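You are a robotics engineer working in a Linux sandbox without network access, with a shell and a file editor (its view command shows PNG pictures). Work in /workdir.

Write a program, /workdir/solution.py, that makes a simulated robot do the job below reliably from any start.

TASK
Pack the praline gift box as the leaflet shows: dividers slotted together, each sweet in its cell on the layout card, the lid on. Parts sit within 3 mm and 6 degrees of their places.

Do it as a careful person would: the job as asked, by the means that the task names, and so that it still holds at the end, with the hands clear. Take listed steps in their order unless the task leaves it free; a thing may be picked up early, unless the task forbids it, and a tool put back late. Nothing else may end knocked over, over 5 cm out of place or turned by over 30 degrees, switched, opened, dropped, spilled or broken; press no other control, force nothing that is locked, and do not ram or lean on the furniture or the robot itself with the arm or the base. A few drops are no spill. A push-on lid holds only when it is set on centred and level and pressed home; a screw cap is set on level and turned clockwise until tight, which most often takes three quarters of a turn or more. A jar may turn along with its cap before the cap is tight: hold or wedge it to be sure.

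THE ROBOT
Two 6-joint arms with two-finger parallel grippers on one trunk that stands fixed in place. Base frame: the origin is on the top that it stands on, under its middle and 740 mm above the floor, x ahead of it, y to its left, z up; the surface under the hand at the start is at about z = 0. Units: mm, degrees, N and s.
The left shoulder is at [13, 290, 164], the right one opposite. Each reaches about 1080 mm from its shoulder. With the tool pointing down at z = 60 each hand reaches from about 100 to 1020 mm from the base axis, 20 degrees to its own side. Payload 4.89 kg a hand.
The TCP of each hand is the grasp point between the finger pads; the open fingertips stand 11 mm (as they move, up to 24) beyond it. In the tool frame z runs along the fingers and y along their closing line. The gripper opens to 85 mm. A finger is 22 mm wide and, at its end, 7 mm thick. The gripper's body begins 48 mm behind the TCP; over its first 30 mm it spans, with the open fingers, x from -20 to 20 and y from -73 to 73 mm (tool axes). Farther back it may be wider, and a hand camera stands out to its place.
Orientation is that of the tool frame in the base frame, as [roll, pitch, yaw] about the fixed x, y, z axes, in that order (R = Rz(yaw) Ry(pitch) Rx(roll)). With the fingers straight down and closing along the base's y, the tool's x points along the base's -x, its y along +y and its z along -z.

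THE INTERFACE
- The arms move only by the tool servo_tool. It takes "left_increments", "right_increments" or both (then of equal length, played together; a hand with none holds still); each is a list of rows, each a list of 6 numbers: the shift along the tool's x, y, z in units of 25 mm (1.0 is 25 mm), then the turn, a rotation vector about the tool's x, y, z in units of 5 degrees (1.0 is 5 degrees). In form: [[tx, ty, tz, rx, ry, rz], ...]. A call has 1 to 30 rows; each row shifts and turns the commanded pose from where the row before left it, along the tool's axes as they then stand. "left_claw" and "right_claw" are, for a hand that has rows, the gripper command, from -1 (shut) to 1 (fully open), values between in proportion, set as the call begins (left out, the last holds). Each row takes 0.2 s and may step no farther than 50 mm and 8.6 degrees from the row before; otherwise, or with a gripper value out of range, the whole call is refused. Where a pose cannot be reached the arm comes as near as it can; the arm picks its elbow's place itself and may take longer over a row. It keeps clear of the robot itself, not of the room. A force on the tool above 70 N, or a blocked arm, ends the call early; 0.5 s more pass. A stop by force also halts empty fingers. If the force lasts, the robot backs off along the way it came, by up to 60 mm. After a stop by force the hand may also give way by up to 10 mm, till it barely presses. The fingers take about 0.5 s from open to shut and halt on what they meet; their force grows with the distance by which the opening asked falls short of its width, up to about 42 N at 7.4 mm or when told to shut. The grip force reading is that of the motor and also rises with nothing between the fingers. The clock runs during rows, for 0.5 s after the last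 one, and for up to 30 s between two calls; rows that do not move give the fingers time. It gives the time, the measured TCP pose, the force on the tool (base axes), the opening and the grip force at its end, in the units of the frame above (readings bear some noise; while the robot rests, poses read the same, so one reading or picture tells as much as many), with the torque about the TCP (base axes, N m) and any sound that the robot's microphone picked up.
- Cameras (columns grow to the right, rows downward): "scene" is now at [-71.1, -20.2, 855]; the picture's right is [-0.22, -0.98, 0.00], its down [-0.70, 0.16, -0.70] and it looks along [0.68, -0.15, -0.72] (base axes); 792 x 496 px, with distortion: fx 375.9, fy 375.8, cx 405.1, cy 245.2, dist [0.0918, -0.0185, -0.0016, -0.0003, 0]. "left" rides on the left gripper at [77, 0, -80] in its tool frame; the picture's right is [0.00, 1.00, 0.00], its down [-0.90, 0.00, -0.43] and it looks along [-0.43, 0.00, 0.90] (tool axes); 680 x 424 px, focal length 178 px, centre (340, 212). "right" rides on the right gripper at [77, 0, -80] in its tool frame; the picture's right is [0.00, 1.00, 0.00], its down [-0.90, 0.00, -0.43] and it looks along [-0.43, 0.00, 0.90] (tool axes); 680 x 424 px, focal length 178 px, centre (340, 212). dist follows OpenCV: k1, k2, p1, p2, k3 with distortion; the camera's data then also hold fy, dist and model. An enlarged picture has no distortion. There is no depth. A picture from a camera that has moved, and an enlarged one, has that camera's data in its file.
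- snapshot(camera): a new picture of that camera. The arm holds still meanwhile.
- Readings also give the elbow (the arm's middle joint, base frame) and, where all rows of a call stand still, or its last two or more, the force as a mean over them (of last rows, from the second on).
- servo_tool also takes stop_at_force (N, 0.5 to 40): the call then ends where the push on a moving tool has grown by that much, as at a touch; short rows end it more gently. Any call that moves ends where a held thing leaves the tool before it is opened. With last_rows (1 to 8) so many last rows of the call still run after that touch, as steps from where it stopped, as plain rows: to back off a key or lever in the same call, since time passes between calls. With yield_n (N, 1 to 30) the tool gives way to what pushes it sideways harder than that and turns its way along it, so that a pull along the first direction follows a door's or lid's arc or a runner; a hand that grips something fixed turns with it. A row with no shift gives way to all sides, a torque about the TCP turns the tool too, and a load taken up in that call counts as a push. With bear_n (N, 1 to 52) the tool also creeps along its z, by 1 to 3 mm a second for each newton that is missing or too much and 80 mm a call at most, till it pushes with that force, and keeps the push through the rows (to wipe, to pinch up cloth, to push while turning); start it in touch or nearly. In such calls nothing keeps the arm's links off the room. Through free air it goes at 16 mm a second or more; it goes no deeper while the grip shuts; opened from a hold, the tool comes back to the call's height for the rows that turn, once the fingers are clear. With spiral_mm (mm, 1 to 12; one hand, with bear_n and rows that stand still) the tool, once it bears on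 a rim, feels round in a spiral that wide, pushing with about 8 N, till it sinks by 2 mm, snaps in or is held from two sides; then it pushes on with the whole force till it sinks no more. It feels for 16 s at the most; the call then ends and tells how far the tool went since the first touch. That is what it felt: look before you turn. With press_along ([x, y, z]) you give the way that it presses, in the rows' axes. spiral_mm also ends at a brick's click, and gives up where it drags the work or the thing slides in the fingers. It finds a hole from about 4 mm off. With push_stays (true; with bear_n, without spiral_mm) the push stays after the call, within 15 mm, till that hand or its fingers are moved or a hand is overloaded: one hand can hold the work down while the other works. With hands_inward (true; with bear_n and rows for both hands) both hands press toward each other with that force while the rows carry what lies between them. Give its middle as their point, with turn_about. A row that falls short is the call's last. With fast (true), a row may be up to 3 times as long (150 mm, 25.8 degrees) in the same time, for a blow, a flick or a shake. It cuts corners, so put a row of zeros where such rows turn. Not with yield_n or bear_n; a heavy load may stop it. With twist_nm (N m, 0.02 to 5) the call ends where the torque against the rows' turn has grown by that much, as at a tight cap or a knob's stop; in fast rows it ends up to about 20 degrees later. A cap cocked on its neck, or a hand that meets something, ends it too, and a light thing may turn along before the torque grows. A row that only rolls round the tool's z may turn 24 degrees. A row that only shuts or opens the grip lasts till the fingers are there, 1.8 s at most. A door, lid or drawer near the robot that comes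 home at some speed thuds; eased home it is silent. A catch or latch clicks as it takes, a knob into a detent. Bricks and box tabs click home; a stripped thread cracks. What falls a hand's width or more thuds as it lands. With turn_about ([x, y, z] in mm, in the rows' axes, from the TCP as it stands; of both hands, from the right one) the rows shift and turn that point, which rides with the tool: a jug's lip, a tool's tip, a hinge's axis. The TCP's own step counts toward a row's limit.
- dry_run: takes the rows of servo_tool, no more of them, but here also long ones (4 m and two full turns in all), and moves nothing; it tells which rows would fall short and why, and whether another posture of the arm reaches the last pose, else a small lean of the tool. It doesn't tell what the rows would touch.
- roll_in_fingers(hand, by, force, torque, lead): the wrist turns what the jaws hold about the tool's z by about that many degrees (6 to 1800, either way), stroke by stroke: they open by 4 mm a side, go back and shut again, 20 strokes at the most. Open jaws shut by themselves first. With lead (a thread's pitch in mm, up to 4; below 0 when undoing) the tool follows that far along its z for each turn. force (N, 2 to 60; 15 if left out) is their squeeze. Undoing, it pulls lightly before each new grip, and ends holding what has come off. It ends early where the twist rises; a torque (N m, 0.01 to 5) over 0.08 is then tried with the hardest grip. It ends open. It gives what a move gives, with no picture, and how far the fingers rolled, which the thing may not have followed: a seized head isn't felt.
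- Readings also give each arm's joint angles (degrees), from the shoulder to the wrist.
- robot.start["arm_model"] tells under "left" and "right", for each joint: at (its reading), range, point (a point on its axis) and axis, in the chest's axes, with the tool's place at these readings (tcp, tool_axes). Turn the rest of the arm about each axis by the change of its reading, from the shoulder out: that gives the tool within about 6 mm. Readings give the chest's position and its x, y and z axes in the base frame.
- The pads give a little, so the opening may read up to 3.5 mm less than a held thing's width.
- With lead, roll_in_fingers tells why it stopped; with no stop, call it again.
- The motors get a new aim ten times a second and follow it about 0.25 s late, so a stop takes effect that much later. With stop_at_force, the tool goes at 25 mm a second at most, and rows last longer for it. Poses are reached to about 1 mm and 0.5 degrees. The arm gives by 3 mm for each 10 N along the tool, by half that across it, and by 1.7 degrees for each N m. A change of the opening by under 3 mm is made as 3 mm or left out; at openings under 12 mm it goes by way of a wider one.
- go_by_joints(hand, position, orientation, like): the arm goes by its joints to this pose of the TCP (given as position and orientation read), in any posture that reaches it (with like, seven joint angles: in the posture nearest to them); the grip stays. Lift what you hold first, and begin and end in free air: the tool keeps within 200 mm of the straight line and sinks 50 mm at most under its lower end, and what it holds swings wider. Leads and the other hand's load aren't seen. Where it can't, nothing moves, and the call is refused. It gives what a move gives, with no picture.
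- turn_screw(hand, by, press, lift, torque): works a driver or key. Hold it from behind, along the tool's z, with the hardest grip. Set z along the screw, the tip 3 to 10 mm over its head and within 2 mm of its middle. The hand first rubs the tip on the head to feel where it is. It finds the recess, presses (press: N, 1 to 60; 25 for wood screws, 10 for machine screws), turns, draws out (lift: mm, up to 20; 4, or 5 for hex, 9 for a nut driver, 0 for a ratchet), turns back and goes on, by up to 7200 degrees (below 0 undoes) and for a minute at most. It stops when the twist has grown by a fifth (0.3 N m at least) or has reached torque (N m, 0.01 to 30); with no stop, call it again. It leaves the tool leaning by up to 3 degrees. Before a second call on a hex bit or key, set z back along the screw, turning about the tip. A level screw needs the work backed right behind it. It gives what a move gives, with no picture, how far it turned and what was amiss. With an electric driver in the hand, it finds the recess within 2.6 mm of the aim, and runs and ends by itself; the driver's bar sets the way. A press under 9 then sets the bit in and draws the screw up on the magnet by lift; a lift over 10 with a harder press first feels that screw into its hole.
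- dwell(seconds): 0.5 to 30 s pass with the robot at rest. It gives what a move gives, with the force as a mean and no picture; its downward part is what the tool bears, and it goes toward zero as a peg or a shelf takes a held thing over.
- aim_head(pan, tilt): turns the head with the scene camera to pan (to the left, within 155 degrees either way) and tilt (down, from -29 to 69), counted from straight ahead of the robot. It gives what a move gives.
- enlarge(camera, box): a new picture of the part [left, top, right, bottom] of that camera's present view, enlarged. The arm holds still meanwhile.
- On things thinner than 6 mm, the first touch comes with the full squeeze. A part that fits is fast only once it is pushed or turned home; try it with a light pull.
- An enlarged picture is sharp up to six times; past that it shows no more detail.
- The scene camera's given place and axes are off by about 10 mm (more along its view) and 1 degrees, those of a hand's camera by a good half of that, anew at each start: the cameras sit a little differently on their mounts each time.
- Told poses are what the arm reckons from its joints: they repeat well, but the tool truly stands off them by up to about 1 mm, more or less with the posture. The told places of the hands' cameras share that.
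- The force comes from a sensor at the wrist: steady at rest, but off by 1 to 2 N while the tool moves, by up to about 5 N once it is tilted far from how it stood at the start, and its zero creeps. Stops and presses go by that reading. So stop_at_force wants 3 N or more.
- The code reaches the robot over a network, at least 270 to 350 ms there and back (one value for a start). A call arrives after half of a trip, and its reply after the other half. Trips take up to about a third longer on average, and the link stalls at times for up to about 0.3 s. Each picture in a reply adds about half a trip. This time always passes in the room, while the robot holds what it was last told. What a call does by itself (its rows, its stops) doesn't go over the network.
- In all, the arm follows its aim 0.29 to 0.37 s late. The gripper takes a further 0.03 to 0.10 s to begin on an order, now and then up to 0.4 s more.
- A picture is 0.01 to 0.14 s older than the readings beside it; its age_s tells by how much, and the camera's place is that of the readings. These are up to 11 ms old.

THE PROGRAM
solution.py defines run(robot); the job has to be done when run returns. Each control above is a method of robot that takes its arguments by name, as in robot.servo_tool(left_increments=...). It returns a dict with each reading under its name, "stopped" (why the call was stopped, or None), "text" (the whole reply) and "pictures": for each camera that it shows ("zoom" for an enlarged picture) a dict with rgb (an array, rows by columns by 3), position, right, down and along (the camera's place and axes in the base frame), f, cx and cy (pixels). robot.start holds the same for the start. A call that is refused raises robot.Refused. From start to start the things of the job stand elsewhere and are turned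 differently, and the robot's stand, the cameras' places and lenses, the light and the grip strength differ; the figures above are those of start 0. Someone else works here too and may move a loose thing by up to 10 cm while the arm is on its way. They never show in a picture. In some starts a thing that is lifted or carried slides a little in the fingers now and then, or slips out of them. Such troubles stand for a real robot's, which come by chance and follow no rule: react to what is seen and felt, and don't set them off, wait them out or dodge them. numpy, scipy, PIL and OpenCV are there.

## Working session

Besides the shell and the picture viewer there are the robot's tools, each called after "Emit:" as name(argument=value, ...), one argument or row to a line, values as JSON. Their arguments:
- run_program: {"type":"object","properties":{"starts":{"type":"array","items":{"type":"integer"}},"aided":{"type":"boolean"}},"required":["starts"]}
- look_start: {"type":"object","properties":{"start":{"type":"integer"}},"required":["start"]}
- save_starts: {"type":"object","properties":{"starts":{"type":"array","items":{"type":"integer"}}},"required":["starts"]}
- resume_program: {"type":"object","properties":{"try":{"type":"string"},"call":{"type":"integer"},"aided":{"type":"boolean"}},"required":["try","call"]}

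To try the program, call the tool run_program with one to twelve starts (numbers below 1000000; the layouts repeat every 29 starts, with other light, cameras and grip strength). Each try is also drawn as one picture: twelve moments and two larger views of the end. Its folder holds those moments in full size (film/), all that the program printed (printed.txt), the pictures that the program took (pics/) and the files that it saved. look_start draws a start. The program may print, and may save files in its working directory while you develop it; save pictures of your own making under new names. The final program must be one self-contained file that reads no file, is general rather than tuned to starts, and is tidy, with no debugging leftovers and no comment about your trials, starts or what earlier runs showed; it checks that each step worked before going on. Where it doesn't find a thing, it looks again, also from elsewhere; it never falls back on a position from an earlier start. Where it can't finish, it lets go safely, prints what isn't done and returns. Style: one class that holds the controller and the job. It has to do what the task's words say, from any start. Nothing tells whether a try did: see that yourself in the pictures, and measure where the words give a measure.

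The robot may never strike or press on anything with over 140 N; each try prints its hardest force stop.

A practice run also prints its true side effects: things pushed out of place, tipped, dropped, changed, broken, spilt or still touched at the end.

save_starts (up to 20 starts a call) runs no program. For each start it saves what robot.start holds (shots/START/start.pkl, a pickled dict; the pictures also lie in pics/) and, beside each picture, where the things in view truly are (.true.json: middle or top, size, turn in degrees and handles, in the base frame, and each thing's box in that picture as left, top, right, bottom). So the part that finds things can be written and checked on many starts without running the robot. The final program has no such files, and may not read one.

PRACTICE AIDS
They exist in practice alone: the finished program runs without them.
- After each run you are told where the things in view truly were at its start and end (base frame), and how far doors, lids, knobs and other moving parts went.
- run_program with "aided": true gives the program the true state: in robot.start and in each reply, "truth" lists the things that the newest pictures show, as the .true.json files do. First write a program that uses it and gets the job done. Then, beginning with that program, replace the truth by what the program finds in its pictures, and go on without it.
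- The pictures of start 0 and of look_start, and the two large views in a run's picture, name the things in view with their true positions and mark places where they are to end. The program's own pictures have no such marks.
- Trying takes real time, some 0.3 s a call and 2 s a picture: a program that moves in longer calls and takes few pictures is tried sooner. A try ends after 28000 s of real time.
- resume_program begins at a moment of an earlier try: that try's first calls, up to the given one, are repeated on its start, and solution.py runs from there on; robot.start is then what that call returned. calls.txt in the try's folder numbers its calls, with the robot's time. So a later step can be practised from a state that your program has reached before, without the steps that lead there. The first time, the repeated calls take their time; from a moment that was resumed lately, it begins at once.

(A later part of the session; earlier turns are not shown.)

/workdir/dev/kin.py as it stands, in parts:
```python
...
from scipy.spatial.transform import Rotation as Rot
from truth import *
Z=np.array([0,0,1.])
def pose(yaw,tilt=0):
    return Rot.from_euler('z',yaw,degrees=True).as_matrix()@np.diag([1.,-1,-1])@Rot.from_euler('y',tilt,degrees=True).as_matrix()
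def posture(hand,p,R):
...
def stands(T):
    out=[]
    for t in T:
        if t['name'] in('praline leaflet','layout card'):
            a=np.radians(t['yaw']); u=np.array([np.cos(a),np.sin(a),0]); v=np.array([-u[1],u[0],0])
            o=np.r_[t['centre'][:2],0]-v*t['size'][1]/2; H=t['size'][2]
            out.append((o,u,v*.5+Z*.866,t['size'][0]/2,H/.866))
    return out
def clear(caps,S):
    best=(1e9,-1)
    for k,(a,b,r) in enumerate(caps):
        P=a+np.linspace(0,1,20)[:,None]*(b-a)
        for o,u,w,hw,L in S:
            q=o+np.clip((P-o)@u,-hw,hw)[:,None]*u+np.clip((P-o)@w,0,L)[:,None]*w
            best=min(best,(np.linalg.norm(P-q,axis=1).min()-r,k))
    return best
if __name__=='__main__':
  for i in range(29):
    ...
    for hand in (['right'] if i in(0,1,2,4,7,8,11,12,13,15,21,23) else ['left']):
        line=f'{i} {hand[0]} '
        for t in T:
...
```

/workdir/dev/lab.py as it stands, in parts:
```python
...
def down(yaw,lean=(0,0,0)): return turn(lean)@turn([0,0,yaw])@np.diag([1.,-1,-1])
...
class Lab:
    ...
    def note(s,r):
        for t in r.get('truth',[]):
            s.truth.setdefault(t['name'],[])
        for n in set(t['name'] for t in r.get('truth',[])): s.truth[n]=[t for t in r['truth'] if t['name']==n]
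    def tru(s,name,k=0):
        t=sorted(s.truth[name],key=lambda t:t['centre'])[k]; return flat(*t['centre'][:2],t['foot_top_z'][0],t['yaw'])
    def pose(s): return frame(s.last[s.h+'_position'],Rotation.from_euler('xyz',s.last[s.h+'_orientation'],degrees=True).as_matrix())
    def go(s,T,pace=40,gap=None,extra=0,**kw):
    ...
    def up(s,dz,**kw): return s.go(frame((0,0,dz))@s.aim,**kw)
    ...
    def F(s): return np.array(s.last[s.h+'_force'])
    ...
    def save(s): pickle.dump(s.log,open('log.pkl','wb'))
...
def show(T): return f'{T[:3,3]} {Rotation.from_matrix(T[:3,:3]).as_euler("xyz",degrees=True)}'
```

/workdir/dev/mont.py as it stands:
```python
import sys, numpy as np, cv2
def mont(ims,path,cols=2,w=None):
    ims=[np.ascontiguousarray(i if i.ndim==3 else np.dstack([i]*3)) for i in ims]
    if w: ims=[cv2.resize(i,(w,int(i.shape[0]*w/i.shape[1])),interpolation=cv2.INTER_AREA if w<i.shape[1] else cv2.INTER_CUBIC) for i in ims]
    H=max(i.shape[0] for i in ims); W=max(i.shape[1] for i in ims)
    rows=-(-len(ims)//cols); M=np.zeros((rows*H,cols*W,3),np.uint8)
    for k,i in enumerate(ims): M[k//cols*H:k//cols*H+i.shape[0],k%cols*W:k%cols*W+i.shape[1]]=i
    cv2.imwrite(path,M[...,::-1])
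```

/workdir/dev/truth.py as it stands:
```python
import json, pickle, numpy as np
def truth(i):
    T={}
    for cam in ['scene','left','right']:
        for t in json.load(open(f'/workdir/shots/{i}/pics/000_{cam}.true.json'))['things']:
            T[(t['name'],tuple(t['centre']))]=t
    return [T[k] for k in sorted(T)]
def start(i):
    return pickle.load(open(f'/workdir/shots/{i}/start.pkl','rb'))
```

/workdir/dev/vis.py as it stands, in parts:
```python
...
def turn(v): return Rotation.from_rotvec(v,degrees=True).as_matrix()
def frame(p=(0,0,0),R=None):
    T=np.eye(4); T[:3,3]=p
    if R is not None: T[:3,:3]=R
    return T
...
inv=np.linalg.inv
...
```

Emit:
resume_program(
  try="015_start1",
  call=228,
  aided=true,
)

```text
start 1: the program ran to its end; ended at 422 s after 43 calls; force stops 0; side effects: pb foiled broken; picture: runs/016_start1/film.png
truly, at the start (base frame, mm): gift box middle [761.0, -202.0, 11.0], turned 85.0 degrees; long divider middle [728.0, -415.0, 15.0], turned 90.0 degrees; short divider middle [816.0, -415.0, 15.0], turned 90.0 degrees; long divider middle [684.0, -415.0, 15.0], turned 90.0 degrees; short divider middle [772.0, -415.0, 15.0], turned 90.0 degrees; dark praline middle [686.0, 36.0, 16.0], turned 90.0 degrees; white praline middle [748.0, -18.0, 15.0], turned 90.0 degrees; raspberry praline middle [682.0, 98.0, 16.0], turned 89.0 degrees; pistachio praline middle [733.0, 92.0, 15.0], turned 105.0 degrees; foiled praline middle [681.0, -33.0, 16.0], turned 72.0 degrees; blueberry praline middle [735.0, 37.0, 15.0], turned 93.0 degrees; marzipan bar middle [796.0, 15.0, 15.0], turned 98.0 degrees; ribboned lid middle [790.0, -634.0, 26.0], turned 85.0 degrees; layout card middle [482.0,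 -425.0, 89.0], turned 70.0 degrees; praline leaflet middle [530.0, -67.0, 133.0], turned 91.0 degrees
truly, at the end (base frame, mm): gift box middle [760.0, -201.0, 11.0], turned 84.0 degrees; long divider middle [784.0, -203.0, 16.0], turned 84.0 degrees; dark praline middle [717.0, -239.0, 19.0], turned 84.0 degrees; white praline middle [721.0, -197.0, 18.0], turned 84.0 degrees; raspberry praline middle [726.0, -155.0, 19.0], turned 85.0 degrees; pistachio praline middle [760.0, -244.0, 18.0], turned 84.0 degrees; foiled praline middle [681.0, -33.0, 16.0], turned 72.0 degrees; blueberry praline middle [767.0, -160.0, 18.0], turned 86.0 degrees; marzipan bar middle [805.0, -206.0, 18.0], turned 84.0 degrees; ribboned lid middle [760.0, -201.0, 32.0], turned 84.0 degrees; praline leaflet middle [530.0, -67.0, 133.0], turned 91.0 degrees; layout card middle [482.0, -425.0, 89.0], turned 70.0 degrees
foiled [(25.6, 5.4), (24.0, 10.9), (21.1, 10.8), (13.9, 27.2), (23.6, 0.1)] -> [158.82  99.13  -3.  ] [  0.   0. -12.]
box [ 759.49 -201.08    1.13] [ 0.    0.   84.19] 0.8303341902313625
lid [ 789.86 -634.27   -0.8 ] [ 0.   0.  85.2] 0.7103064066852368
(19.9, 33.6) [-0.6 -0.1  0.4]
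F [-0.5  0.2 -1. ] 19.9
held [ 0.03  0.9  -0.19] [0.28 0.23 0.03] 0.625
  settle 3 [ 0.13  0.24 -0.07 -0.1  -0.3   0.08]
True [ 0.01 -0.06  4.37] [ 0.   -0.1   0.02] [-0.4  0.4  0.9]
 press [ 0.01 -0.06  4.37] [ 0.   -0.1   0.02] [-1.   0.3  4.3] chest axes: [[1.0, 0.0, 0.0001], [0.0, 1.0, 0.0], [-0.0001, 0.0, 1.0]]
 press [ 0.04 -0.36  4.27] [ 0.   -0.1   0.02] [-3.8 -0.5 14.4] chest axes: [[1.0, 0.0, 0.0004], [0.0, 1.0, -0.0001], [-0.0004, 0.0001, 1.0]]
 press [ 0.17 -0.87  4.27] [-0.2  -0.1   0.02] [-6.3 -1.1 29.9] chest axes: [[1.0, 0.0, 0.0007], [0.0, 1.0, -0.0002], [-0.0007, 0.0002, 1.0]]
OFF [ 0.2  0.  -7.9] clock: 417.0
left_position: [472.8, 40.7, 302.1]
left_orientation: [-180.0, 0.0, -180.0]
left_force: [-0.5, 0.3, -0.1]
left_torque: [-0.04, -0.04, -0.
OFF [-1.2  0.1 -7.6] clock: 420.9
left_position: [472.9, 40.7, 301.9]
left_orientation: [-180.0, 0.0, -180.0]
left_force: [-0.7, 0.4, -0.1]
left_torque: [-0.06, -0.06, -0.
[-0.  0.  4.] [ 0.  0. -0.]
```

```bash
cd /workdir/dev
cat lidreach.py; cat > lr2.py <<'EOF'
from kin import *
import itertools
def caps2(c):
    r=[50,55,40,42,42,42,20,28]
    return [(a,b,k) for (a,b,_),k in zip(c,r)]
def lean(az,t): return Rot.from_rotvec(t*np.array([np.sin(np.radians(az)),-np.cos(np.radians(az)),0]),degrees=True).as_matrix()
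for i in (6,9,14,16,17,18,19,20,22,25,27,28):
    T=truth(i); S=stands(T); lid=[t for t in T if 'lid' in t['name']][0]; c=np.r_[lid['centre'][:2],0]; y=lid['yaw']-180
    u=np.array([np.cos(np.radians(y)),np.sin(np.radians(y)),0]); v=np.array([-u[1],u[0],0]); d=c[:2]-[60,420]; brg=np.degrees(np.arctan2(d[1],d[0]))
    out=[]
    for name,pts,yaws in (('mid',[c+Z*42],[y,y+180]),('loop',[c-26*u+Z*44],[y,y+180]),('drag',[c+a*u+b*v+Z*33 for a,b in itertools.product((-50,0),(0,25,48))],[brg+k for k in(30,150,180,-30)])):
        best=(-999,)
        for p in pts:
          for yw in yaws:
            for t in range(10,70,4):
                R=lean(y if name!='drag' else brg+5,t)@pose(yw)
                o=posture('left',p-R[:,2]*(19 if name!='drag' else 24),R)
                if o and abs(o[1])<173:
                    k=clear(caps2(o[0]),S)
                    if k[0]>best[0]: best=(round(k[0]),k[1],t,round(o[1]),round(o[2]))
        out.append((name,best))
    print(i,round(np.hypot(*d)),round(brg),round(y-brg),out)
EOF
python3 lr2.py
```

```text
from kin import *
from scipy.optimize import minimize
def caps2(c):
    r=[50,55,38,40,40,45,22,30]
    return [(a,b,k) for (a,b,_),k in zip(c,r)]
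for i in (6,9,14,16,17,18,19,20,22,25,27,28):
    T=truth(i); S=stands(T); t=[t for t in T if 'lid' in t['name']][0]
    c=np.array(t['centre'][:2]); d=c-[60,420]; r=np.linalg.norm(d); d/=r
    a=np.radians(t['yaw']); u=np.array([np.cos(a),np.sin(a)]); v=np.array([-u[1],u[0]])
    edge=min(68.5/abs(d@u),65.5/max(abs(d@v),1e-6))
    def best(tip,yaws):
        b=(-999,)
        for y in yaws:
            for tilt in range(10,75,5):
                R=pose(y,tilt); o=posture('left',tip-24*R[:,2],R)
                if o: b=max(b,(round(clear(caps2(o[0]),S)[0]),round(y),tilt,round(o[1])))
        return b
    rad=np.degrees(np.arctan2(d[1],d[0]))
    A=best(np.r_[c-d*(edge-25),36],rad+np.arange(-30,31,5))
    by=t['yaw']-180; ub=-u
    Bq=best(np.r_[c-ub*10,42],[by])
    Cq=best(np.r_[c-ub*10,42],by+np.arange(-30,31,5))
    print(i,round(r),'bow-radial',round(by-rad),'edge',round(edge),'drag',A,'bow',Bq,'bow+-30',Cq)
6 1007 -19 1 [('mid', (12, 1, 42, 6, 747)), ('loop', (40, 1, 42, 6, 721)), ('drag', (61, 1, 38, 161, 703))]
9 1061 -15 -47 [('mid', (-999,)), ('loop', (-999,)), ('drag', (-11, 1, 46, 159, 757))]
14 1036 -21 -34 [('mid', (-53, 1, 42, -140, 801)), ('loop', (-21, 1, 46, -139, 773)), ('drag', (25, 1, 42, -141, 732))]
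16 1039 -13 -49 [('mid', (-999,)), ('loop', (-41, 0, 58, -125, 799)), ('drag', (5, 0, 42, 159, 744))]
17 1026 -20 11 [('mid', (-15, 1, 46, -3, 762)), ('loop', (16, 1, 42, -3, 744)), ('drag', (51, 1, 38, 160, 715))]
18 1027 -16 -31 [('mid', (-35, 0, 46, 36, 780)), ('loop', (-8, 0, 42, 39, 766)), ('drag', (36, 1, 42, 159, 721))]
19 1032 -18 -51 [('mid', (-999,)), ('loop', (-42, 0, 50, 62, 805)), ('drag', (19, 1, 42, 159, 738))]
20 1036 -12 -22 [('mid', (-42, 0, 42, -152, 786)), ('loop', (-19, 0, 46, 28, 754)), ('drag', (21, 0, 42, 159, 727))]
22 1021 -17 -44 [('mid', (-46, 0, 46, 51, 797)), ('loop', (-30, 0, 46, 53, 780)), ('drag', (34, 1, 42, -141, 723))]
25 1041 -12 -49 [('mid', (-999,)), ('loop', (-42, 0, 58, 54, 801)), ('drag', (4, 0, 42, 159, 746))]
27 1016 -21 13 [('mid', (-5, 1, 46, -5, 754)), ('loop', (22, 2, 38, -5, 746)), ('drag', (59, 1, 34, -140, 715))]
28 1033 -16 1 [('mid', (-18, 1, 46, 6, 765)), ('loop', (14, 1, 42, 6, 747)), ('drag', (37, 1, 42, -140, 720))]
```

```bash
cd /workdir/dev && python3 - <<'EOF'
k=open('kin.py').read()
k=k[:k.index("if __name__")].replace("from truth import *\n","").replace("def pose(","def pose_(")
open('kinlib.py','w').write(k+'''
def caps2(c): return [(a,b,k) for (a,b,_),k in zip(c,[50,55,40,42,42,42,20,28])]
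def lean(az,t): return turn(t*np.array([np.sin(np.radians(az)),-np.cos(np.radians(az)),0]))
''')
EOF
cat > e11.py <<'EOF'
def run(robot):
    s=Lab(robot,'left')
    try: job(s)
    finally: s.save()
def job(s):
    S=stands(s.r.start['truth']); L0=s.tru('praline leaflet')
    s.up(380-s.aim[2,3]); s.go(frame([760,380,360],down(180))); s.go(frame([800,330,150],down(180)),gap=0)
    R=lean(-10,42)@down(160); s.go(frame([900,260,150],R))
    brg=np.radians(-10); d=np.array([np.cos(brg),np.sin(brg),0])
    for r in (900,940,960,970,980,990,1000,1010,1020,1030):
        p=np.array([60,420,58])+r*d
        o=posture('left',p,R)
        if o is None: break
        st=s.go(frame(p,R),pace=20 if r==900 else 2)
        s.note(s.r.snapshot(camera='scene'))
        E=o[0][2][0]
        print(r,'clear',np.round(clear(caps2(o[0]),S)),'psi',round(o[1]),s.last['left_joint angles'],'elb',E,o[0][0][1],s.last['left_elbow'],'err',s.pose()[:3,3]-p,s.F(),st,show(inv(L0)@s.tru('praline leaflet')))
        if st or np.abs((inv(L0)@s.tru('praline leaflet'))[:3,3]).max()>3: break
EOF
cd .. && cat dev/vis.py dev/lab.py dev/kinlib.py dev/e11.py > solution.py
```

```text
(no output)
```

Emit:
run_program(
  starts=[9],
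  aided=true,
)

```text
start 9: the program ran to its end; ended at 31 s after 18 calls; force stops 0; side effects: gift leaflet is still touched; picture: runs/017_start9/film.png
truly, at the start (base frame, mm): gift box middle [743.0, 387.0, 11.0], turned 142.0 degrees; long divider middle [879.0, 221.0, 15.0], turned 135.0 degrees; short divider middle [941.0, 283.0, 15.0], turned 135.0 degrees; long divider middle [848.0, 190.0, 15.0], turned 135.0 degrees; short divider middle [910.0, 252.0, 15.0], turned 135.0 degrees; dark praline middle [533.0, 512.0, 16.0], turned 132.0 degrees; white praline middle [611.0, 514.0, 15.0], turned 137.0 degrees; raspberry praline middle [497.0, 559.0, 16.0], turned 132.0 degrees; pistachio praline middle [530.0, 599.0, 15.0], turned 138.0 degrees; foiled praline middle [572.0, 473.0, 16.0], turned 143.0 degrees; blueberry praline middle [561.0, 557.0, 15.0], turned 134.0 degrees; marzipan bar middle [616.0, 585.0, 15.0], turned 135.0 degrees; ribboned lid middle [1086.0, 149.0, 26.0], turned 118.0 degrees; praline leaflet middle [460.0, 351.0, 133.0], turned 137.0 degrees; layout card middle [795.0, -9.0, 89.0], turned 155.0 degrees
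truly, at the end (base frame, mm): gift box middle [743.0, 387.0, 11.0], turned 142.0 degrees; long divider middle [879.0, 221.0, 15.0], turned 135.0 degrees; short divider middle [941.0, 283.0, 15.0], turned 135.0 degrees; long divider middle [848.0, 190.0, 15.0], turned 135.0 degrees; short divider middle [910.0, 252.0, 15.0], turned 135.0 degrees; dark praline middle [533.0, 512.0, 16.0], turned 132.0 degrees; white praline middle [611.0, 514.0, 15.0], turned 137.0 degrees; raspberry praline middle [497.0, 559.0, 16.0], turned 132.0 degrees; pistachio praline middle [530.0, 599.0, 15.0], turned 138.0 degrees; foiled praline middle [572.0, 473.0, 16.0], turned 143.0 degrees; blueberry praline middle [561.0, 557.0, 15.0], turned 134.0 degrees; marzipan bar middle [616.0, 585.0, 15.0], turned 135.0 degrees; ribboned lid middle [1086.0, 149.0, 26.0], turned 118.0 degrees; layout card middle [795.0, -9.0, 89.0], turned 155.0 degrees; praline leaflet middle [460.0, 349.0, 133.0], turned 137.0 degrees
900 clear [56.  4.] psi 18 [-0.4, 53.9, 0.0, 74.3, 169.6, 83.1, -17.9] elb [403.36 415.76 414.52] [404.41 284.76 414.52] [403.0, 416.1, 415.1] err [0.37 0.08 0.2 ] [1.4 1.  0.6] None [-0.  0.  0.] [0. 0. 0.]
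940 clear [53.  0.] psi 17 [0.1, 58.5, 0.0, 64.4, 164.3, 83.5, -17.5] elb [422.94 412.47 385.11] [422.75 281.47 385.11] [421.9, 411.8, 386.0] err [-0.12  0.53  0.9 ] [ 0.6  0.7 -0.7] None [-0.  0.  0.] [0. 0. 0.]
960 clear [39.  0.] psi 17 [0.3, 61.2, 0.0, 58.6, 161.3, 83.6, -17.4] elb [432.77 410.83 368.05] [432.   279.83 368.05] [432.0, 411.0, 369.0] err [0.48 0.9  1.4 ] [1.  1.8 0. ] None [-0.  0.  0.] [0. 0. 0.]
970 clear [32.  0.] psi 17 [0.4, 62.6, 0.0, 55.6, 159.7, 83.7, -17.3] elb [437.68 410.   358.75] [436.64 279.01 358.75] [437.1, 410.0, 360.0] err [0.54 0.94 2.1 ] [ 0.6  0.5 -1.7] None [-0.  0.  0.] [0. 0. 0.]
OFF [1.39 1.48 5.2 ] clock: 24.9
left_position: [1026.5, 251.3, 63.2]
left_orientation: [170.9, 41.2, 156.5]
left_force: [0.5, 1.7, -0.7]
left_torque: [-0.22, 0.02, -0.19]
980 clear [24.  0.] psi 17 [0.5, 64.0, 0.0, 52.3, 158.0, 83.8, -17.2] elb [442.61 409.18 348.84] [441.3  278.18 348.84] [441.9, 410.0, 350.2] err [1.39 1.48 5.2 ] [ 0.5  1.7 -0.7] None [-0.  0.  0.] [0. 0. 0.]
OFF [-0.26  1.51  4.5 ] clock: 27.6
left_position: [1034.7, 249.6, 62.5]
left_orientation: [170.7, 41.4, 156.5]
left_force: [0.9, 1.2, -1.0]
left_torque: [-0.18, 0.03, -0.13]
990 clear [15.  0.] psi 17 [0.6, 65.5, 0.0, 49.6, 157.0, 83.9, -17.1] elb [447.54 408.35 338.21] [445.97 277.36 338.21] [447.0, 409.1, 340.0] err [-0.26  1.51  4.5 ] [ 0.9  1.2 -1. ] None [-2.1   0.78  0.  ] [0. 0. 0.]
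STOP stopped in row 4 (left hand): the arm was blocked (upper arm on something outside); the commanded pose is now the measured one 0.0
OFF [ 7.1  -4.36 19.1 ] clock: 30.5
left_position: [1038.2, 246.4, 83.2]
left_orientation: [170.7, 42.0, 156.5]
left_force: [1.3, 1.7, -0.9]
left_torque: [-0.19, 0.06, -0.21]
1000 clear [5. 0.] psi 17 [0.8, 64.6, 0.0, 48.5, 155.6, 83.9, -16.8] elb [452.48 407.52 326.71] [450.66 276.54 326.71] [444.0, 408.0, 347.0] err [-6.61  0.05 25.2 ] [ 1.3  1.7 -0.9] stopped in row 4 (left hand): the arm was blocked (upper arm on something outside); the commanded pose is now the measured one [-1.36  1.46  0.  ] [0. 0. 0.]
```

```bash
cd /workdir/dev
cat > kin2.py <<'EOF'
import numpy as np
from scipy.spatial.transform import Rotation as Rot
from truth import *
from kin import stands,pose
Z=np.array([0,0,1.])
def lean(az,t): return Rot.from_rotvec(t*np.array([np.sin(np.radians(az)),-np.cos(np.radians(az)),0]),degrees=True).as_matrix()
def joints(hand,p,R):
    s=1 if hand=='right' else -1
    B=np.array([60,-420*s,164.]); z=R[:,2]
    W=p-242*z; d=W-B; r=np.hypot(*d[:2])
    phi=np.arctan2(d[1],d[0])-np.arcsin(s*134/r)
    e=np.array([np.cos(phi),np.sin(phi),0]); n=s*np.array([-e[1],e[0],0])
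    a5=s*np.cross(z,n); a5/=np.linalg.norm(a5)
    W2=W-100*a5; rr=(W2-B)@e; h=W2[2]-B[2]; D=np.hypot(rr,h)
    if D>812 or D<125: return None
    a=np.arctan2(h,rr)+np.arccos((425**2+D*D-392**2)/(2*425*D))
    E=B+425*(np.cos(a)*e+np.sin(a)*Z)
    psi=np.degrees(np.arctan2(np.cross(a5,-R[:,0])@z,-a5@R[:,0]))
    return B,E,W2-134*n,W2,W,n,psi
def slabclear(J,S,up=(73,203,58),fore=(-55,73,58,40)):
    B,E,W1,W2,W,n,psi=J; out=[]
    for o,u,w,hw,L in S:
        P=o+w*L+np.linspace(-hw,hw,85)[:,None]*u
        lat=(P-B)@n; Q=P-lat[:,None]*n
        for (a,b,lo,hi,r0,r1) in ((B,E,up[0],up[1],up[2],up[2]),(E,W1,fore[0],fore[1],fore[2],fore[3])):
            t=np.clip((Q-a)@(b-a)/((b-a)@(b-a)),0,1); d=np.linalg.norm(Q-a-t[:,None]*(b-a),axis=1)-(r0+t*(r1-r0))
            dl=np.maximum(lo-lat,lat-hi); out.append(np.where((d>0)&(dl>0),np.hypot(d,dl),np.maximum(d,dl)).min())
    return np.array(out)
if __name__=='__main__':
    S=stands(truth(9)); d=np.array([np.cos(np.radians(-10)),np.sin(np.radians(-10)),0])
    for r in (940,960,970,980,990): print(r,slabclear(joints('left',np.array([60,420,58])+r*d,lean(-10,42)@pose(160)),S).round(1))
EOF
python3 kin2.py
```

```text
940 [344.7 342.   20.4  58.4]
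960 [329.8 339.3   8.1  50.2]
970 [322.2 338.    1.4  44.8]
980 [314.4 336.7  -4.1  38.3]
990 [306.6 335.4 -10.5  31.5]
```

```bash
cd /workdir && ls runs/017_start9/pics runs/017_start9/film; python3 - <<'EOF'
import sys; sys.path.insert(0,'dev')
from mont import *
import glob,cv2
f=sorted(glob.glob('runs/017_start9/pics/*scene.png'))
ims=[cv2.imread(x)[...,::-1] for x in (f[3],f[-2])]
mont([i[20:330,100:600] for i in ims],'dev/a.png',2,900)
EOF
```

```text
runs/017_start9/film:
00_0s.png
01_6s.png
02_11s.png
03_16s.png
04_17s.png
05_20s.png
06_20s.png
07_23s.png
08_25s.png
09_28s.png
10_31s.png
11_31s.png

runs/017_start9/pics:
000_left.json
000_left.png
000_right.json
000_right.png
000_scene.json
000_scene.png
007_scene.json
007_scene.png
010_scene.json
010_scene.png
012_scene.json
012_scene.png
014_scene.json
014_scene.png
016_scene.json
016_scene.png
018_scene.json
018_scene.png
020_scene.json
020_scene.png
```

View /workdir/dev/a.png

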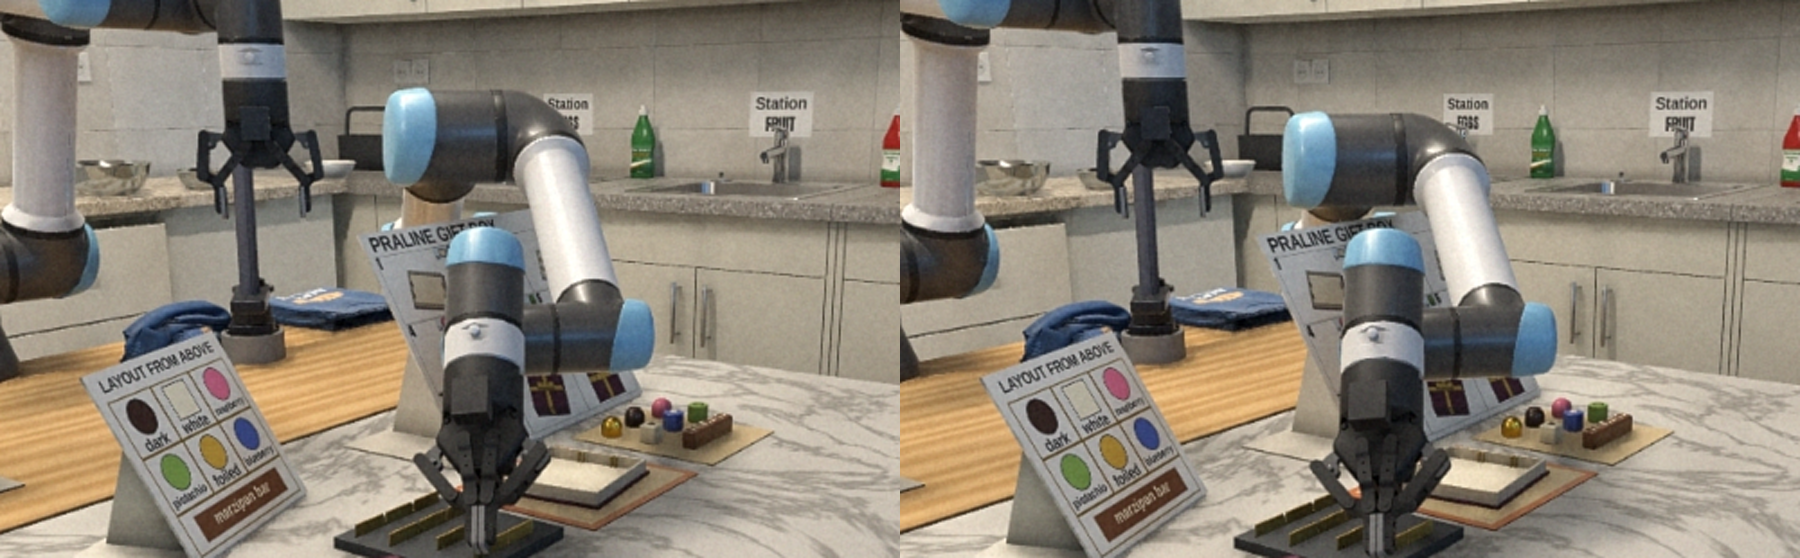

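```bash
cd /workdir/dev && cat > lr3.py <<'EOF'
from kin2 import *
import itertools
for i in (6,9,14,16,17,18,19,20,22,25,27,28):
    T=truth(i); S=stands(T); lid=[t for t in T if 'lid' in t['name']][0]; c=np.r_[lid['centre'][:2],0]; y=lid['yaw']-180
    u=np.array([np.cos(np.radians(y)),np.sin(np.radians(y)),0]); v=np.array([-u[1],u[0],0]); d=c[:2]-[60,420]; brg=np.degrees(np.arctan2(d[1],d[0]))
    out=[]
    for m in (10,18):
        best=(-999,)
        for a,b in itertools.product((-1,0,1),(-1,0,1)):
          p=c+a*(68.5-m)*u+b*(65.5-m)*v+Z*33
          for az in range(-40,41,10):
            for t in range(26,62,4):
                R=lean(brg+az,t)@pose(brg+az+180)
                J=joints('left',p-R[:,2]*23.8-R[:,0]*9,R)
                if J:
                    k=slabclear(J,S)
                    if k.min()>best[0]: best=(round(k.min()),int(k.argmin()),a,b,az,t)
        out.append(best)
    # farthest divider
    p=np.array([941+11.7,283-11.7,16]); best=(-999,)
    for off in (-16.5,0,25.5):
      p=np.array([941-off*.707,283+off*.707,16]); b2=[]
      for t in (0,10,20,30):
        R=lean(-45,t)@pose(135); J=joints('left',p-R[:,2]*23.8,R); b2.append(round(slabclear(J,S).min()) if J else None)
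      out.append(b2)
    print(i,round(np.hypot(*d)),round(brg),round(y-brg),out)
EOF
python3 lr3.py
```

```text
6 1007 -19 1 [(41, 2, -1, 1, 0, 38), (37, 2, -1, 1, 0, 38), [-38, 0, 18, 23], [-19, 11, 26, 29], [1, 25, 36, 37]]
9 1061 -15 -47 [(29, 3, 0, 0, 30, 58), (29, 3, 0, 0, 30, 58), [-37, -2, 12, 16], [-19, 7, 19, 21], [-1, 19, 28, 27]]
14 1036 -21 -34 [(29, 1, -1, -1, -30, 38), (27, 1, 1, -1, 30, 58), [-35, 2, 20, 25], [-16, 14, 28, 30], [4, 28, 37, 38]]
16 1039 -13 -49 [(31, 2, 0, 1, -20, 58), (25, 2, 1, 0, -30, 58), [-43, -7, 9, 14], [-24, 2, 16, 19], [-6, 16, 26, 27]]
17 1026 -20 11 [(34, 2, -1, 1, 0, 38), (29, 2, -1, 1, 0, 38), [-40, -4, 10, 14], [-21, 4, 17, 19], [-3, 17, 26, 26]]
18 1027 -16 -31 [(38, 0, -1, -1, -10, 38), (33, 1, -1, -1, 0, 34), [-38, -2, 13, 17], [-19, 7, 20, 22], [-1, 20, 29, 29]]
19 1032 -18 -51 [(38, 2, -1, -1, 0, 34), (32, 2, -1, -1, 0, 38), [-40, -3, 13, 17], [-20, 6, 20, 23], [-2, 20, 30, 30]]
20 1036 -12 -22 [(28, 2, 1, -1, 20, 58), (22, 2, 1, 0, -20, 58), [-43, -5, 11, 16], [-23, 4, 19, 22], [-3, 18, 29, 30]]
22 1021 -17 -44 [(44, 2, -1, -1, -10, 30), (39, 2, -1, -1, -10, 38), [-36, 1, 17, 21], [-16, 11, 24, 27], [2, 24, 34, 34]]
25 1041 -12 -49 [(18, 2, -1, -1, 20, 42), (32, 2, 1, 0, 20, 58), [-41, -7, 6, 9], [-23, 1, 12, 14], [-5, 13, 21, 21]]
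27 1016 -21 13 [(37, 2, -1, 1, -20, 34), (32, 2, -1, 1, -20, 38), [-35, 0, 14, 18], [-17, 9, 21, 23], [1, 21, 30, 30]]
28 1033 -16 1 [(29, 2, 1, 0, -10, 58), (27, 2, 1, 0, -20, 58), [-39, -7, 6, 9], [-22, 1, 12, 14], [-5, 12, 20, 20]]
```

```bash
cd /workdir/dev && sed -i 's/P=o+w\*L+np.linspace(-hw,hw,85)\[:,None\]\*u/P=(o+w*np.array([L,L-50,L-100])[:,None,None]+np.linspace(-hw,hw,43)[:,None]*u).reshape(-1,3)/' kin2.py && sed -i 's/for off in (-16.5,0,25.5)/for off in ()/; s/for m in (10,18)/for m in (6,12,20)/' lr3.py && python3 lr3.py
```

```text
6 1007 -19 1 [(43, 2, -1, 1, 0, 38), (40, 2, -1, 1, 0, 38), (36, 2, -1, 1, 0, 38)]
9 1061 -15 -47 [(22, 2, -1, -1, 10, 38), (16, 2, -1, -1, 10, 42), (7, 2, -1, -1, 10, 42)]
14 1036 -21 -34 [(31, 1, -1, -1, -30, 38), (27, 1, -1, -1, -30, 42), (22, 0, -1, -1, -30, 42)]
16 1039 -13 -49 [(24, 2, -1, -1, 20, 42), (18, 2, -1, -1, 20, 42), (10, 2, -1, -1, 20, 42)]
17 1026 -20 11 [(36, 2, -1, 1, 0, 38), (33, 2, -1, 1, 0, 38), (28, 2, -1, 1, 0, 38)]
18 1027 -16 -31 [(42, 0, -1, -1, -10, 34), (36, 0, -1, -1, -10, 38), (32, 1, -1, -1, 0, 34)]
19 1032 -18 -51 [(41, 3, -1, -1, 0, 34), (37, 2, -1, -1, 0, 34), (30, 2, -1, -1, 0, 38)]
20 1036 -12 -22 [(27, 2, -1, -1, 20, 42), (20, 2, -1, -1, 20, 42), (12, 2, -1, -1, 10, 42)]
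22 1021 -17 -44 [(46, 3, -1, -1, -10, 30), (43, 3, -1, -1, -10, 34), (37, 2, -1, -1, -10, 38)]
25 1041 -12 -49 [(22, 2, -1, -1, 20, 42), (16, 2, -1, -1, 20, 42), (8, 2, -1, -1, 20, 46)]
27 1016 -21 13 [(39, 2, -1, 1, -20, 34), (36, 2, -1, 1, -20, 34), (31, 2, -1, 1, -20, 38)]
28 1033 -16 1 [(24, 3, -1, 0, 10, 38), (22, 2, -1, -1, -10, 42), (15, 2, -1, 0, 10, 42)]
```

```bash
cd /workdir
python3 - <<'EOF'
import sys; sys.path.insert(0,'dev')
from truth import *
m=start(1)['arm_model']['left']
print([ (j['range'],j['point'],j['axis']) for j in (m['joints'] if 'joints' in m else [])] or m)
import itertools
for i in range(29):
    T=[t for t in truth(i) if t['name'].endswith(' praline')]; b=[t for t in truth(i) if t['name']=='gift box'][0]
    d=min(np.hypot(*(np.array(a['centre'][:2])-c['centre'][:2])) for a,c in itertools.combinations(T,2))
    print(i,round(d),[int((t['yaw']-b['yaw']+180)%360-180) for t in truth(i) if t['name'].split()[0] in('white','blueberry','raspberry','marzipan')],end=' | ')
EOF
cat > src/a_geom.py <<'EOF'
"""Packs the praline gift box: dividers, sweets and lid, by one arm and its hand camera.

Lengths are in mm, angles in degrees, forces in N. A pose is a 4 x 4 matrix in the base frame;
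a thing's own frame lies in the middle of its foot, with x along its length.
"""
from itertools import product
from types import SimpleNamespace as Bag

import cv2
import numpy as np
from numpy.linalg import inv, norm
from scipy.optimize import linear_sum_assignment
from scipy.spatial import ConvexHull
from scipy.spatial.transform import Rotation

# ---------------------------------------------------------------- geometry

UP = np.array([0., 0., 1.])


def turn(vector):
    return Rotation.from_rotvec(vector, degrees=True).as_matrix()


def frame(position=(0, 0, 0), rotation=np.eye(3)):
    pose = np.eye(4)
    pose[:3, :3], pose[:3, 3] = rotation, position
    return pose


def flat(x, y, z, yaw=0):
    return frame((x, y, z), turn([0, 0, yaw]))


def raised(pose, height):
    return frame(height * UP) @ pose


def twist(six):
    """The pose made of a shift and a rotation vector."""
    return frame(six[:3], turn(six[3:]))


def offset(start, end):
    """Shift and rotation vector that lead from one pose to another, in the first one's axes."""
    step = inv(start) @ end
    return np.r_[step[:3, 3], Rotation.from_matrix(step[:3, :3]).as_rotvec(degrees=True)]


def apply(pose, points):
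    return np.asarray(points, float) @ pose[:3, :3].T + pose[:3, 3]


def unit(vectors):
    return vectors / np.maximum(norm(vectors, axis=-1, keepdims=True), 1e-9)


def dot(a, b):
    return (a * b).sum(-1)


def wrap(angle, period=360):
    return (angle + period / 2) % period - period / 2


def bearing(vector):
    return np.degrees(np.arctan2(vector[1], vector[0]))


def yaw_of(pose):
    return bearing(pose[:, 0])


def level(pose):
    return flat(*pose[:3, 3], yaw_of(pose))


# ---------------------------------------------------------------- the arm

SIDES = {'left': -1, 'right': 1}
UPPER_ARM, FOREARM, WRIST_OFFSET, WRIST_LINK, TOOL_LENGTH = 425, 392, 134, 100, 242
FINGERTIP = 23.8        # how far the nearly shut fingers reach beyond the TCP
PAD_HALF_WIDTH = 11
FULL_GAP = 85
POINT_DOWN = frame(rotation=np.diag([1., -1., -1.]))


def shoulder(hand):
    return np.array([60., -420. * SIDES[hand], 164.])


def hold(x, y, z, yaw, tilt=0):
    """The tool pose with its fingertips over (x, y) and their lowest edge at the height z."""
    tips = flat(x, y, z + PAD_HALF_WIDTH * abs(np.sin(np.radians(tilt))), yaw)
    return tips @ POINT_DOWN @ frame(rotation=turn([0, tilt, 0])) @ frame((0, 0, -FINGERTIP))


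def posture(hand, poses):
    """Joint centres, heading and wrist roll of the arm, elbow up, for an array of tool poses."""
    base, tool = shoulder(hand), poses[:, :3, 2]
    flange = poses[:, :3, 3] - TOOL_LENGTH * tool
    x, y = (flange - base)[:, :2].T
    radius = np.hypot(x, y)
    heading = np.arctan2(y, x) - SIDES[hand] * np.arcsin(np.minimum(WRIST_OFFSET / radius, 1))
    ahead = np.c_[np.cos(heading), np.sin(heading), 0 * heading]
    across = np.cross(UP, ahead)
    link = unit(np.cross(tool, across))
    wrist = flange - WRIST_LINK * link
    far, high = dot(wrist - base, ahead), wrist[:, 2] - base[2]
    span = np.hypot(far, high)
    bend = (UPPER_ARM ** 2 + span ** 2 - FOREARM ** 2) / (2 * UPPER_ARM * span)
    pitch = (np.arctan2(high, far) + np.arccos(bend.clip(-1, 1)))[:, None]
    back = -poses[:, :3, 0]
    roll = np.degrees(np.arctan2(dot(np.cross(link, back), tool), dot(link, back)))
    slack = np.min([UPPER_ARM + FOREARM - 8 - span, radius - WRIST_OFFSET - 40,
                    3 * (170 - abs(roll))], axis=0)
    return Bag(base=base + 0 * wrist, elbow=base + UPPER_ARM * (np.cos(pitch) * ahead + np.sin(pitch) * UP),
               wrist=wrist, flange=flange, link=link, inward=SIDES[hand] * across,
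               heading=np.degrees(heading), roll=roll, slack=slack)


def clearance(hand, poses, obstacles):
    """For each tool pose, the room that the arm keeps from its limits, the table and the obstacle points."""
    poses = np.array(poses)
    arm = posture(hand, poses)
    inward, forearm_end = arm.inward, arm.wrist - WRIST_OFFSET * arm.inward

    def tool(x, y, z):
        return poses[:, :3] @ np.array([x, y, z, 1.])

    capsules = [(arm.base + k * inward, arm.elbow + k * inward, 58, 58) for k in (85, 175)]
    capsules += [(arm.elbow + k * inward, forearm_end + k * inward, 56, 42) for k in (-15, 50)]
    capsules += [(forearm_end - 20 * inward, arm.wrist, 47, 47),
                 (arm.wrist - 20 * arm.link, arm.flange, 47, 47),
                 (tool(0, 0, -TOOL_LENGTH - 20), tool(0, 0, -105), 47, 42),
                 (tool(0, -52, -45), tool(0, 52, -45), 24, 24),
                 (tool(30, 0, -100), tool(75, 0, -90), 24, 24)]
    room = arm.slack
    for start, end, first, last in capsules:
        room = np.min([room, start[:, 2] - first - 10, end[:, 2] - last - 10], axis=0)
        if len(obstacles):
            axis, away = (end - start)[:, None], obstacles - start[:, None]
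            share = (dot(away, axis) / dot(axis, axis)).clip(0, 1)
            distance = norm(away - share[..., None] * axis, axis=2) - first - share * (last - first)
            room = np.minimum(room, distance.min(1))
    return room


def finger_room(pose, gap, obstacles):
    """The room that the fingers keep from the obstacle points."""
    x, y, z = apply(inv(pose), obstacles).T
    thickness = np.where(z > FINGERTIP - 7, 7, 13)
    outside = np.c_[abs(x) - PAD_HALF_WIDTH, abs(y) - gap / 2 - thickness, z - FINGERTIP]
    return norm(outside.clip(0), axis=1).min(initial=99)


def sweep(hand, start, end, pace):
    """Tool poses along the straight way, turning the way round that the wrist allows."""
    leans, yaws = [], []
    for pose in (start, end):
        lean = unit(np.cross(-UP, pose[:3, 2])) * np.degrees(np.arccos(min(-pose[2, 2], 1)))
        leans.append(lean)
        yaws.append(yaw_of(turn(-lean) @ pose[:3, :3]))
    arm = posture(hand, np.array([start, end]))
    rough = wrap(arm.heading[1] - arm.heading[0]) - (arm.roll[1] - arm.roll[0])
    spin, tip = rough + wrap(yaws[1] - yaws[0] - rough), leans[1] - leans[0]
    shift = end[:3, 3] - start[:3, 3]
    count = int(np.ceil(max(norm(shift) / pace, (abs(spin) + norm(tip)) / 8, 1) - 1e-6))
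    return [frame(start[:3, 3] + k * shift, turn(leans[0] + k * tip)) @ flat(0, 0, 0, yaws[0] + k * spin) @ POINT_DOWN
            for k in np.arange(1, count + 1) / count]


EOF
cat > dev/p1.py <<'EOF'
exec(open('../src/a_geom.py').read())
from truth import *
import kin
def obst(T):
    P=[]
    for o,u,w,hw,L in kin.stands(T):
        P+=[o+w*L+np.linspace(-hw,hw,int(hw/6))[:,None]*u]+[o+w*l+np.linspace(-hw,hw,int(hw/14))[:,None]*u for l in np.arange(L-30,20,-30)]
    return np.vstack(P)
if __name__=='__main__':
  S=obst(truth(9)); d=np.array([np.cos(np.radians(-10)),np.sin(np.radians(-10)),0])
  import kin2
  print([clearance('left',[frame(np.array([60,420,58])+r*d,kin2.lean(-10,42)@kin.pose(160))],S).round(1) for r in(940,960,970,980)])
  for i in range(29):
    T=truth(i); S=obst(T); tr=lambda t:flat(*t['centre'][:2],t['foot_top_z'][0],t['yaw'])
    B=tr([t for t in T if t['name']=='gift box'][0]); hand='left' if B[1,3]>0 else 'right'
    cell=dict(dark=(-42,39),white=(0,39),raspberry=(42,39),pistachio=(-42,-3),foiled=(0,-3),blueberry=(42,-3),marzipan=(0,-43.6))
    line=f'{i} {hand[0]} '
    for t in T:
        n=t['name'].split()[0]
        if n in cell:
            G=B@flat(*cell[n],11); ys={'white':range(0,360,90),'blueberry':np.arange(22.5,360,45),'marzipan':(0,180)}.get(n,range(0,360,30)); xs=(0,); z=13
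        elif n=='long': G=B@flat(0,18,4); ys=(0,180); xs=(0,); z=10
        elif n=='short': G=B@flat(21,13.5,4,90); ys=(0,180); xs=(-16.5,25.5); z=10
        elif n=='ribboned': G=B@flat(0,0,4); ys=(0,180); xs=(0,); z=38
        else: continue
        opts=[(x,y,k) for x in xs for y in ys for k in(0,10,-10,20,-20,30,-30)]
        P=np.array([[raised(A@hold(x,0,z,y,k),h) for A in(tr(t),G) for h in(0,45)] for x,y,k in opts])
        c=clearance(hand,P.reshape(-1,4,4),S).reshape(-1,4).min(1)
        sc=np.minimum(c,25)-.4*np.abs([o[2] for o in opts]); j=sc.argmax()
        if c[j]<25 or opts[j][2]: line+=f' {n[:5]}{opts[j]}:{c[j]:.0f}'
    print(line.replace('np.float64',''))
EOF
cd dev && python3 p1.py
```

```text
{'at': [28.7, 7.35, 0.0, 88.69, 96.03, 89.96, 28.7], 'range': [[-170.0, 170.0], [-95.0, 112.0], [0.0, 0.0], [2.0, 164.0], [-66.0, 273.0], [-170.0, 170.0], [-175.0, 175.0]], 'point': [[60.0, 420.0, 0.0], [-6.3, 299.0, 0.0], [-6.3, 299.0, 0.0], [104.3, 387.8, 421.5], [446.3, 200.6, 380.3], [385.3, 89.2, 380.3], [472.9, 41.1, 280.3]], 'axis': [[0.0, 0.0, -1.0], [0.4802, 0.8772, 0.0], [0.0, 0.0, 0.0], [0.4802, 0.8772, 0.0], [-0.4802, -0.8772, 0.0], [0.8772, -0.4802, -0.0001], [0.0005, 0.0006, 1.0]], 'slides': [False, False, False, False, False, False, False], 'tcp': [472.9, 41.0, 138.2], 'tool_axes': [[-1.0, 0.0, 0.0005], [0.0, 1.0, -0.0006], [-0.0005, -0.0006, -1.0]]}
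0 46 [3, 1, 4, 13] | 1 49 [8, 13, 4, 5] | 2 43 [-7, 2, 6, 6] | 3 47 [-12, -5, -11, 0] | 4 46 [-11, -17, -10, -4] | 5 49 [-8, -6, -10, 8] | 6 48 [0, -3, 6, -1] | 7 50 [-20, -4, -3, 3] | 8 48 [16, 6, -7, 6] | 9 52 [-8, -7, -10, -5] | 10 45 [-2, -5, 8, -10] | 11 46 [-16, 4, 7, -12] | 12 44 [4, 6, 4, 8] | 13 43 [-6, -6, -5, 1] | 14 47 [7, 2, 6, 2] | 15 52 [-20, -2, 5, -5] | 16 48 [3, 10, 8, -5] | 17 47 [-2, 2, -3, 10] | 18 43 [-11, -9, -9, -14] | 19 43 [-6, 4, 2, -5] | 20 50 [-15, 0, -20, -4] | 21 45 [8, -5, 6, 12] | 22 43 [-9, -16, -14, -16] | 23 49 [-5, -7, 2, 2] | 24 48 [7, 2, 10, 1] | 25 52 [-9, 5, -3, -9] | 26 44 [-1, 0, -9, 1] | 27 42 [-1, 0, 7, -2] | 28 47 [-8, -6, -26, -1] | [array([18.9]), array([7.]), array([0.2]), array([-7.])]
0 r  marzi(0, 0, 10):38
1 r 
2 r  pista(0, 120, -20):29
3 l 
4 r  marzi(0, 0, 0):25
5 l 
6 l  ribbo(0, 0, -30):-5 short(25.5, 0, -10):26
7 r 
8 r 
9 l  ribbo(0, 0, -30):-71 short(25.5, 0, -10):18
10 l 
11 r 
12 r  marzi(0, 0, 0):25
13 r 
14 l  ribbo(0, 0, -30):-42 short(25.5, 0, -10):28
15 r  marzi(0, 0, 0):24
16 l  ribbo(0, 0, -30):-52 short(25.5, 0, 0):23 short(25.5, 180, 20):21
17 l  ribbo(0, 0, -30):-44 short(25.5, 0, 0):24 short(25.5, 0, -10):17
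18 l  ribbo(0, 0, -20):-53 short(25.5, 0, -10):20
19 l  ribbo(0, 0, -30):-49 short(25.5, 0, -10):20
20 l  ribbo(0, 0, -20):-52 short(25.5, 0, -20):23
21 r  long(0, 0, 0):13 marzi(0, 0, 0):23
22 l  ribbo(0, 0, -30):-49 short(25.5, 0, -10):24
23 r 
24 l 
25 l  ribbo(0, 0, -30):-53 short(25.5, 0, -10):35 short(25.5, 0, -20):21
26 l 
27 l  ribbo(0, 0, -30):-34 short(25.5, 180, 10):21
28 l  ribbo(0, 0, -20):-46 short(25.5, 0, -10):34 short(25.5, 0, -10):11
```

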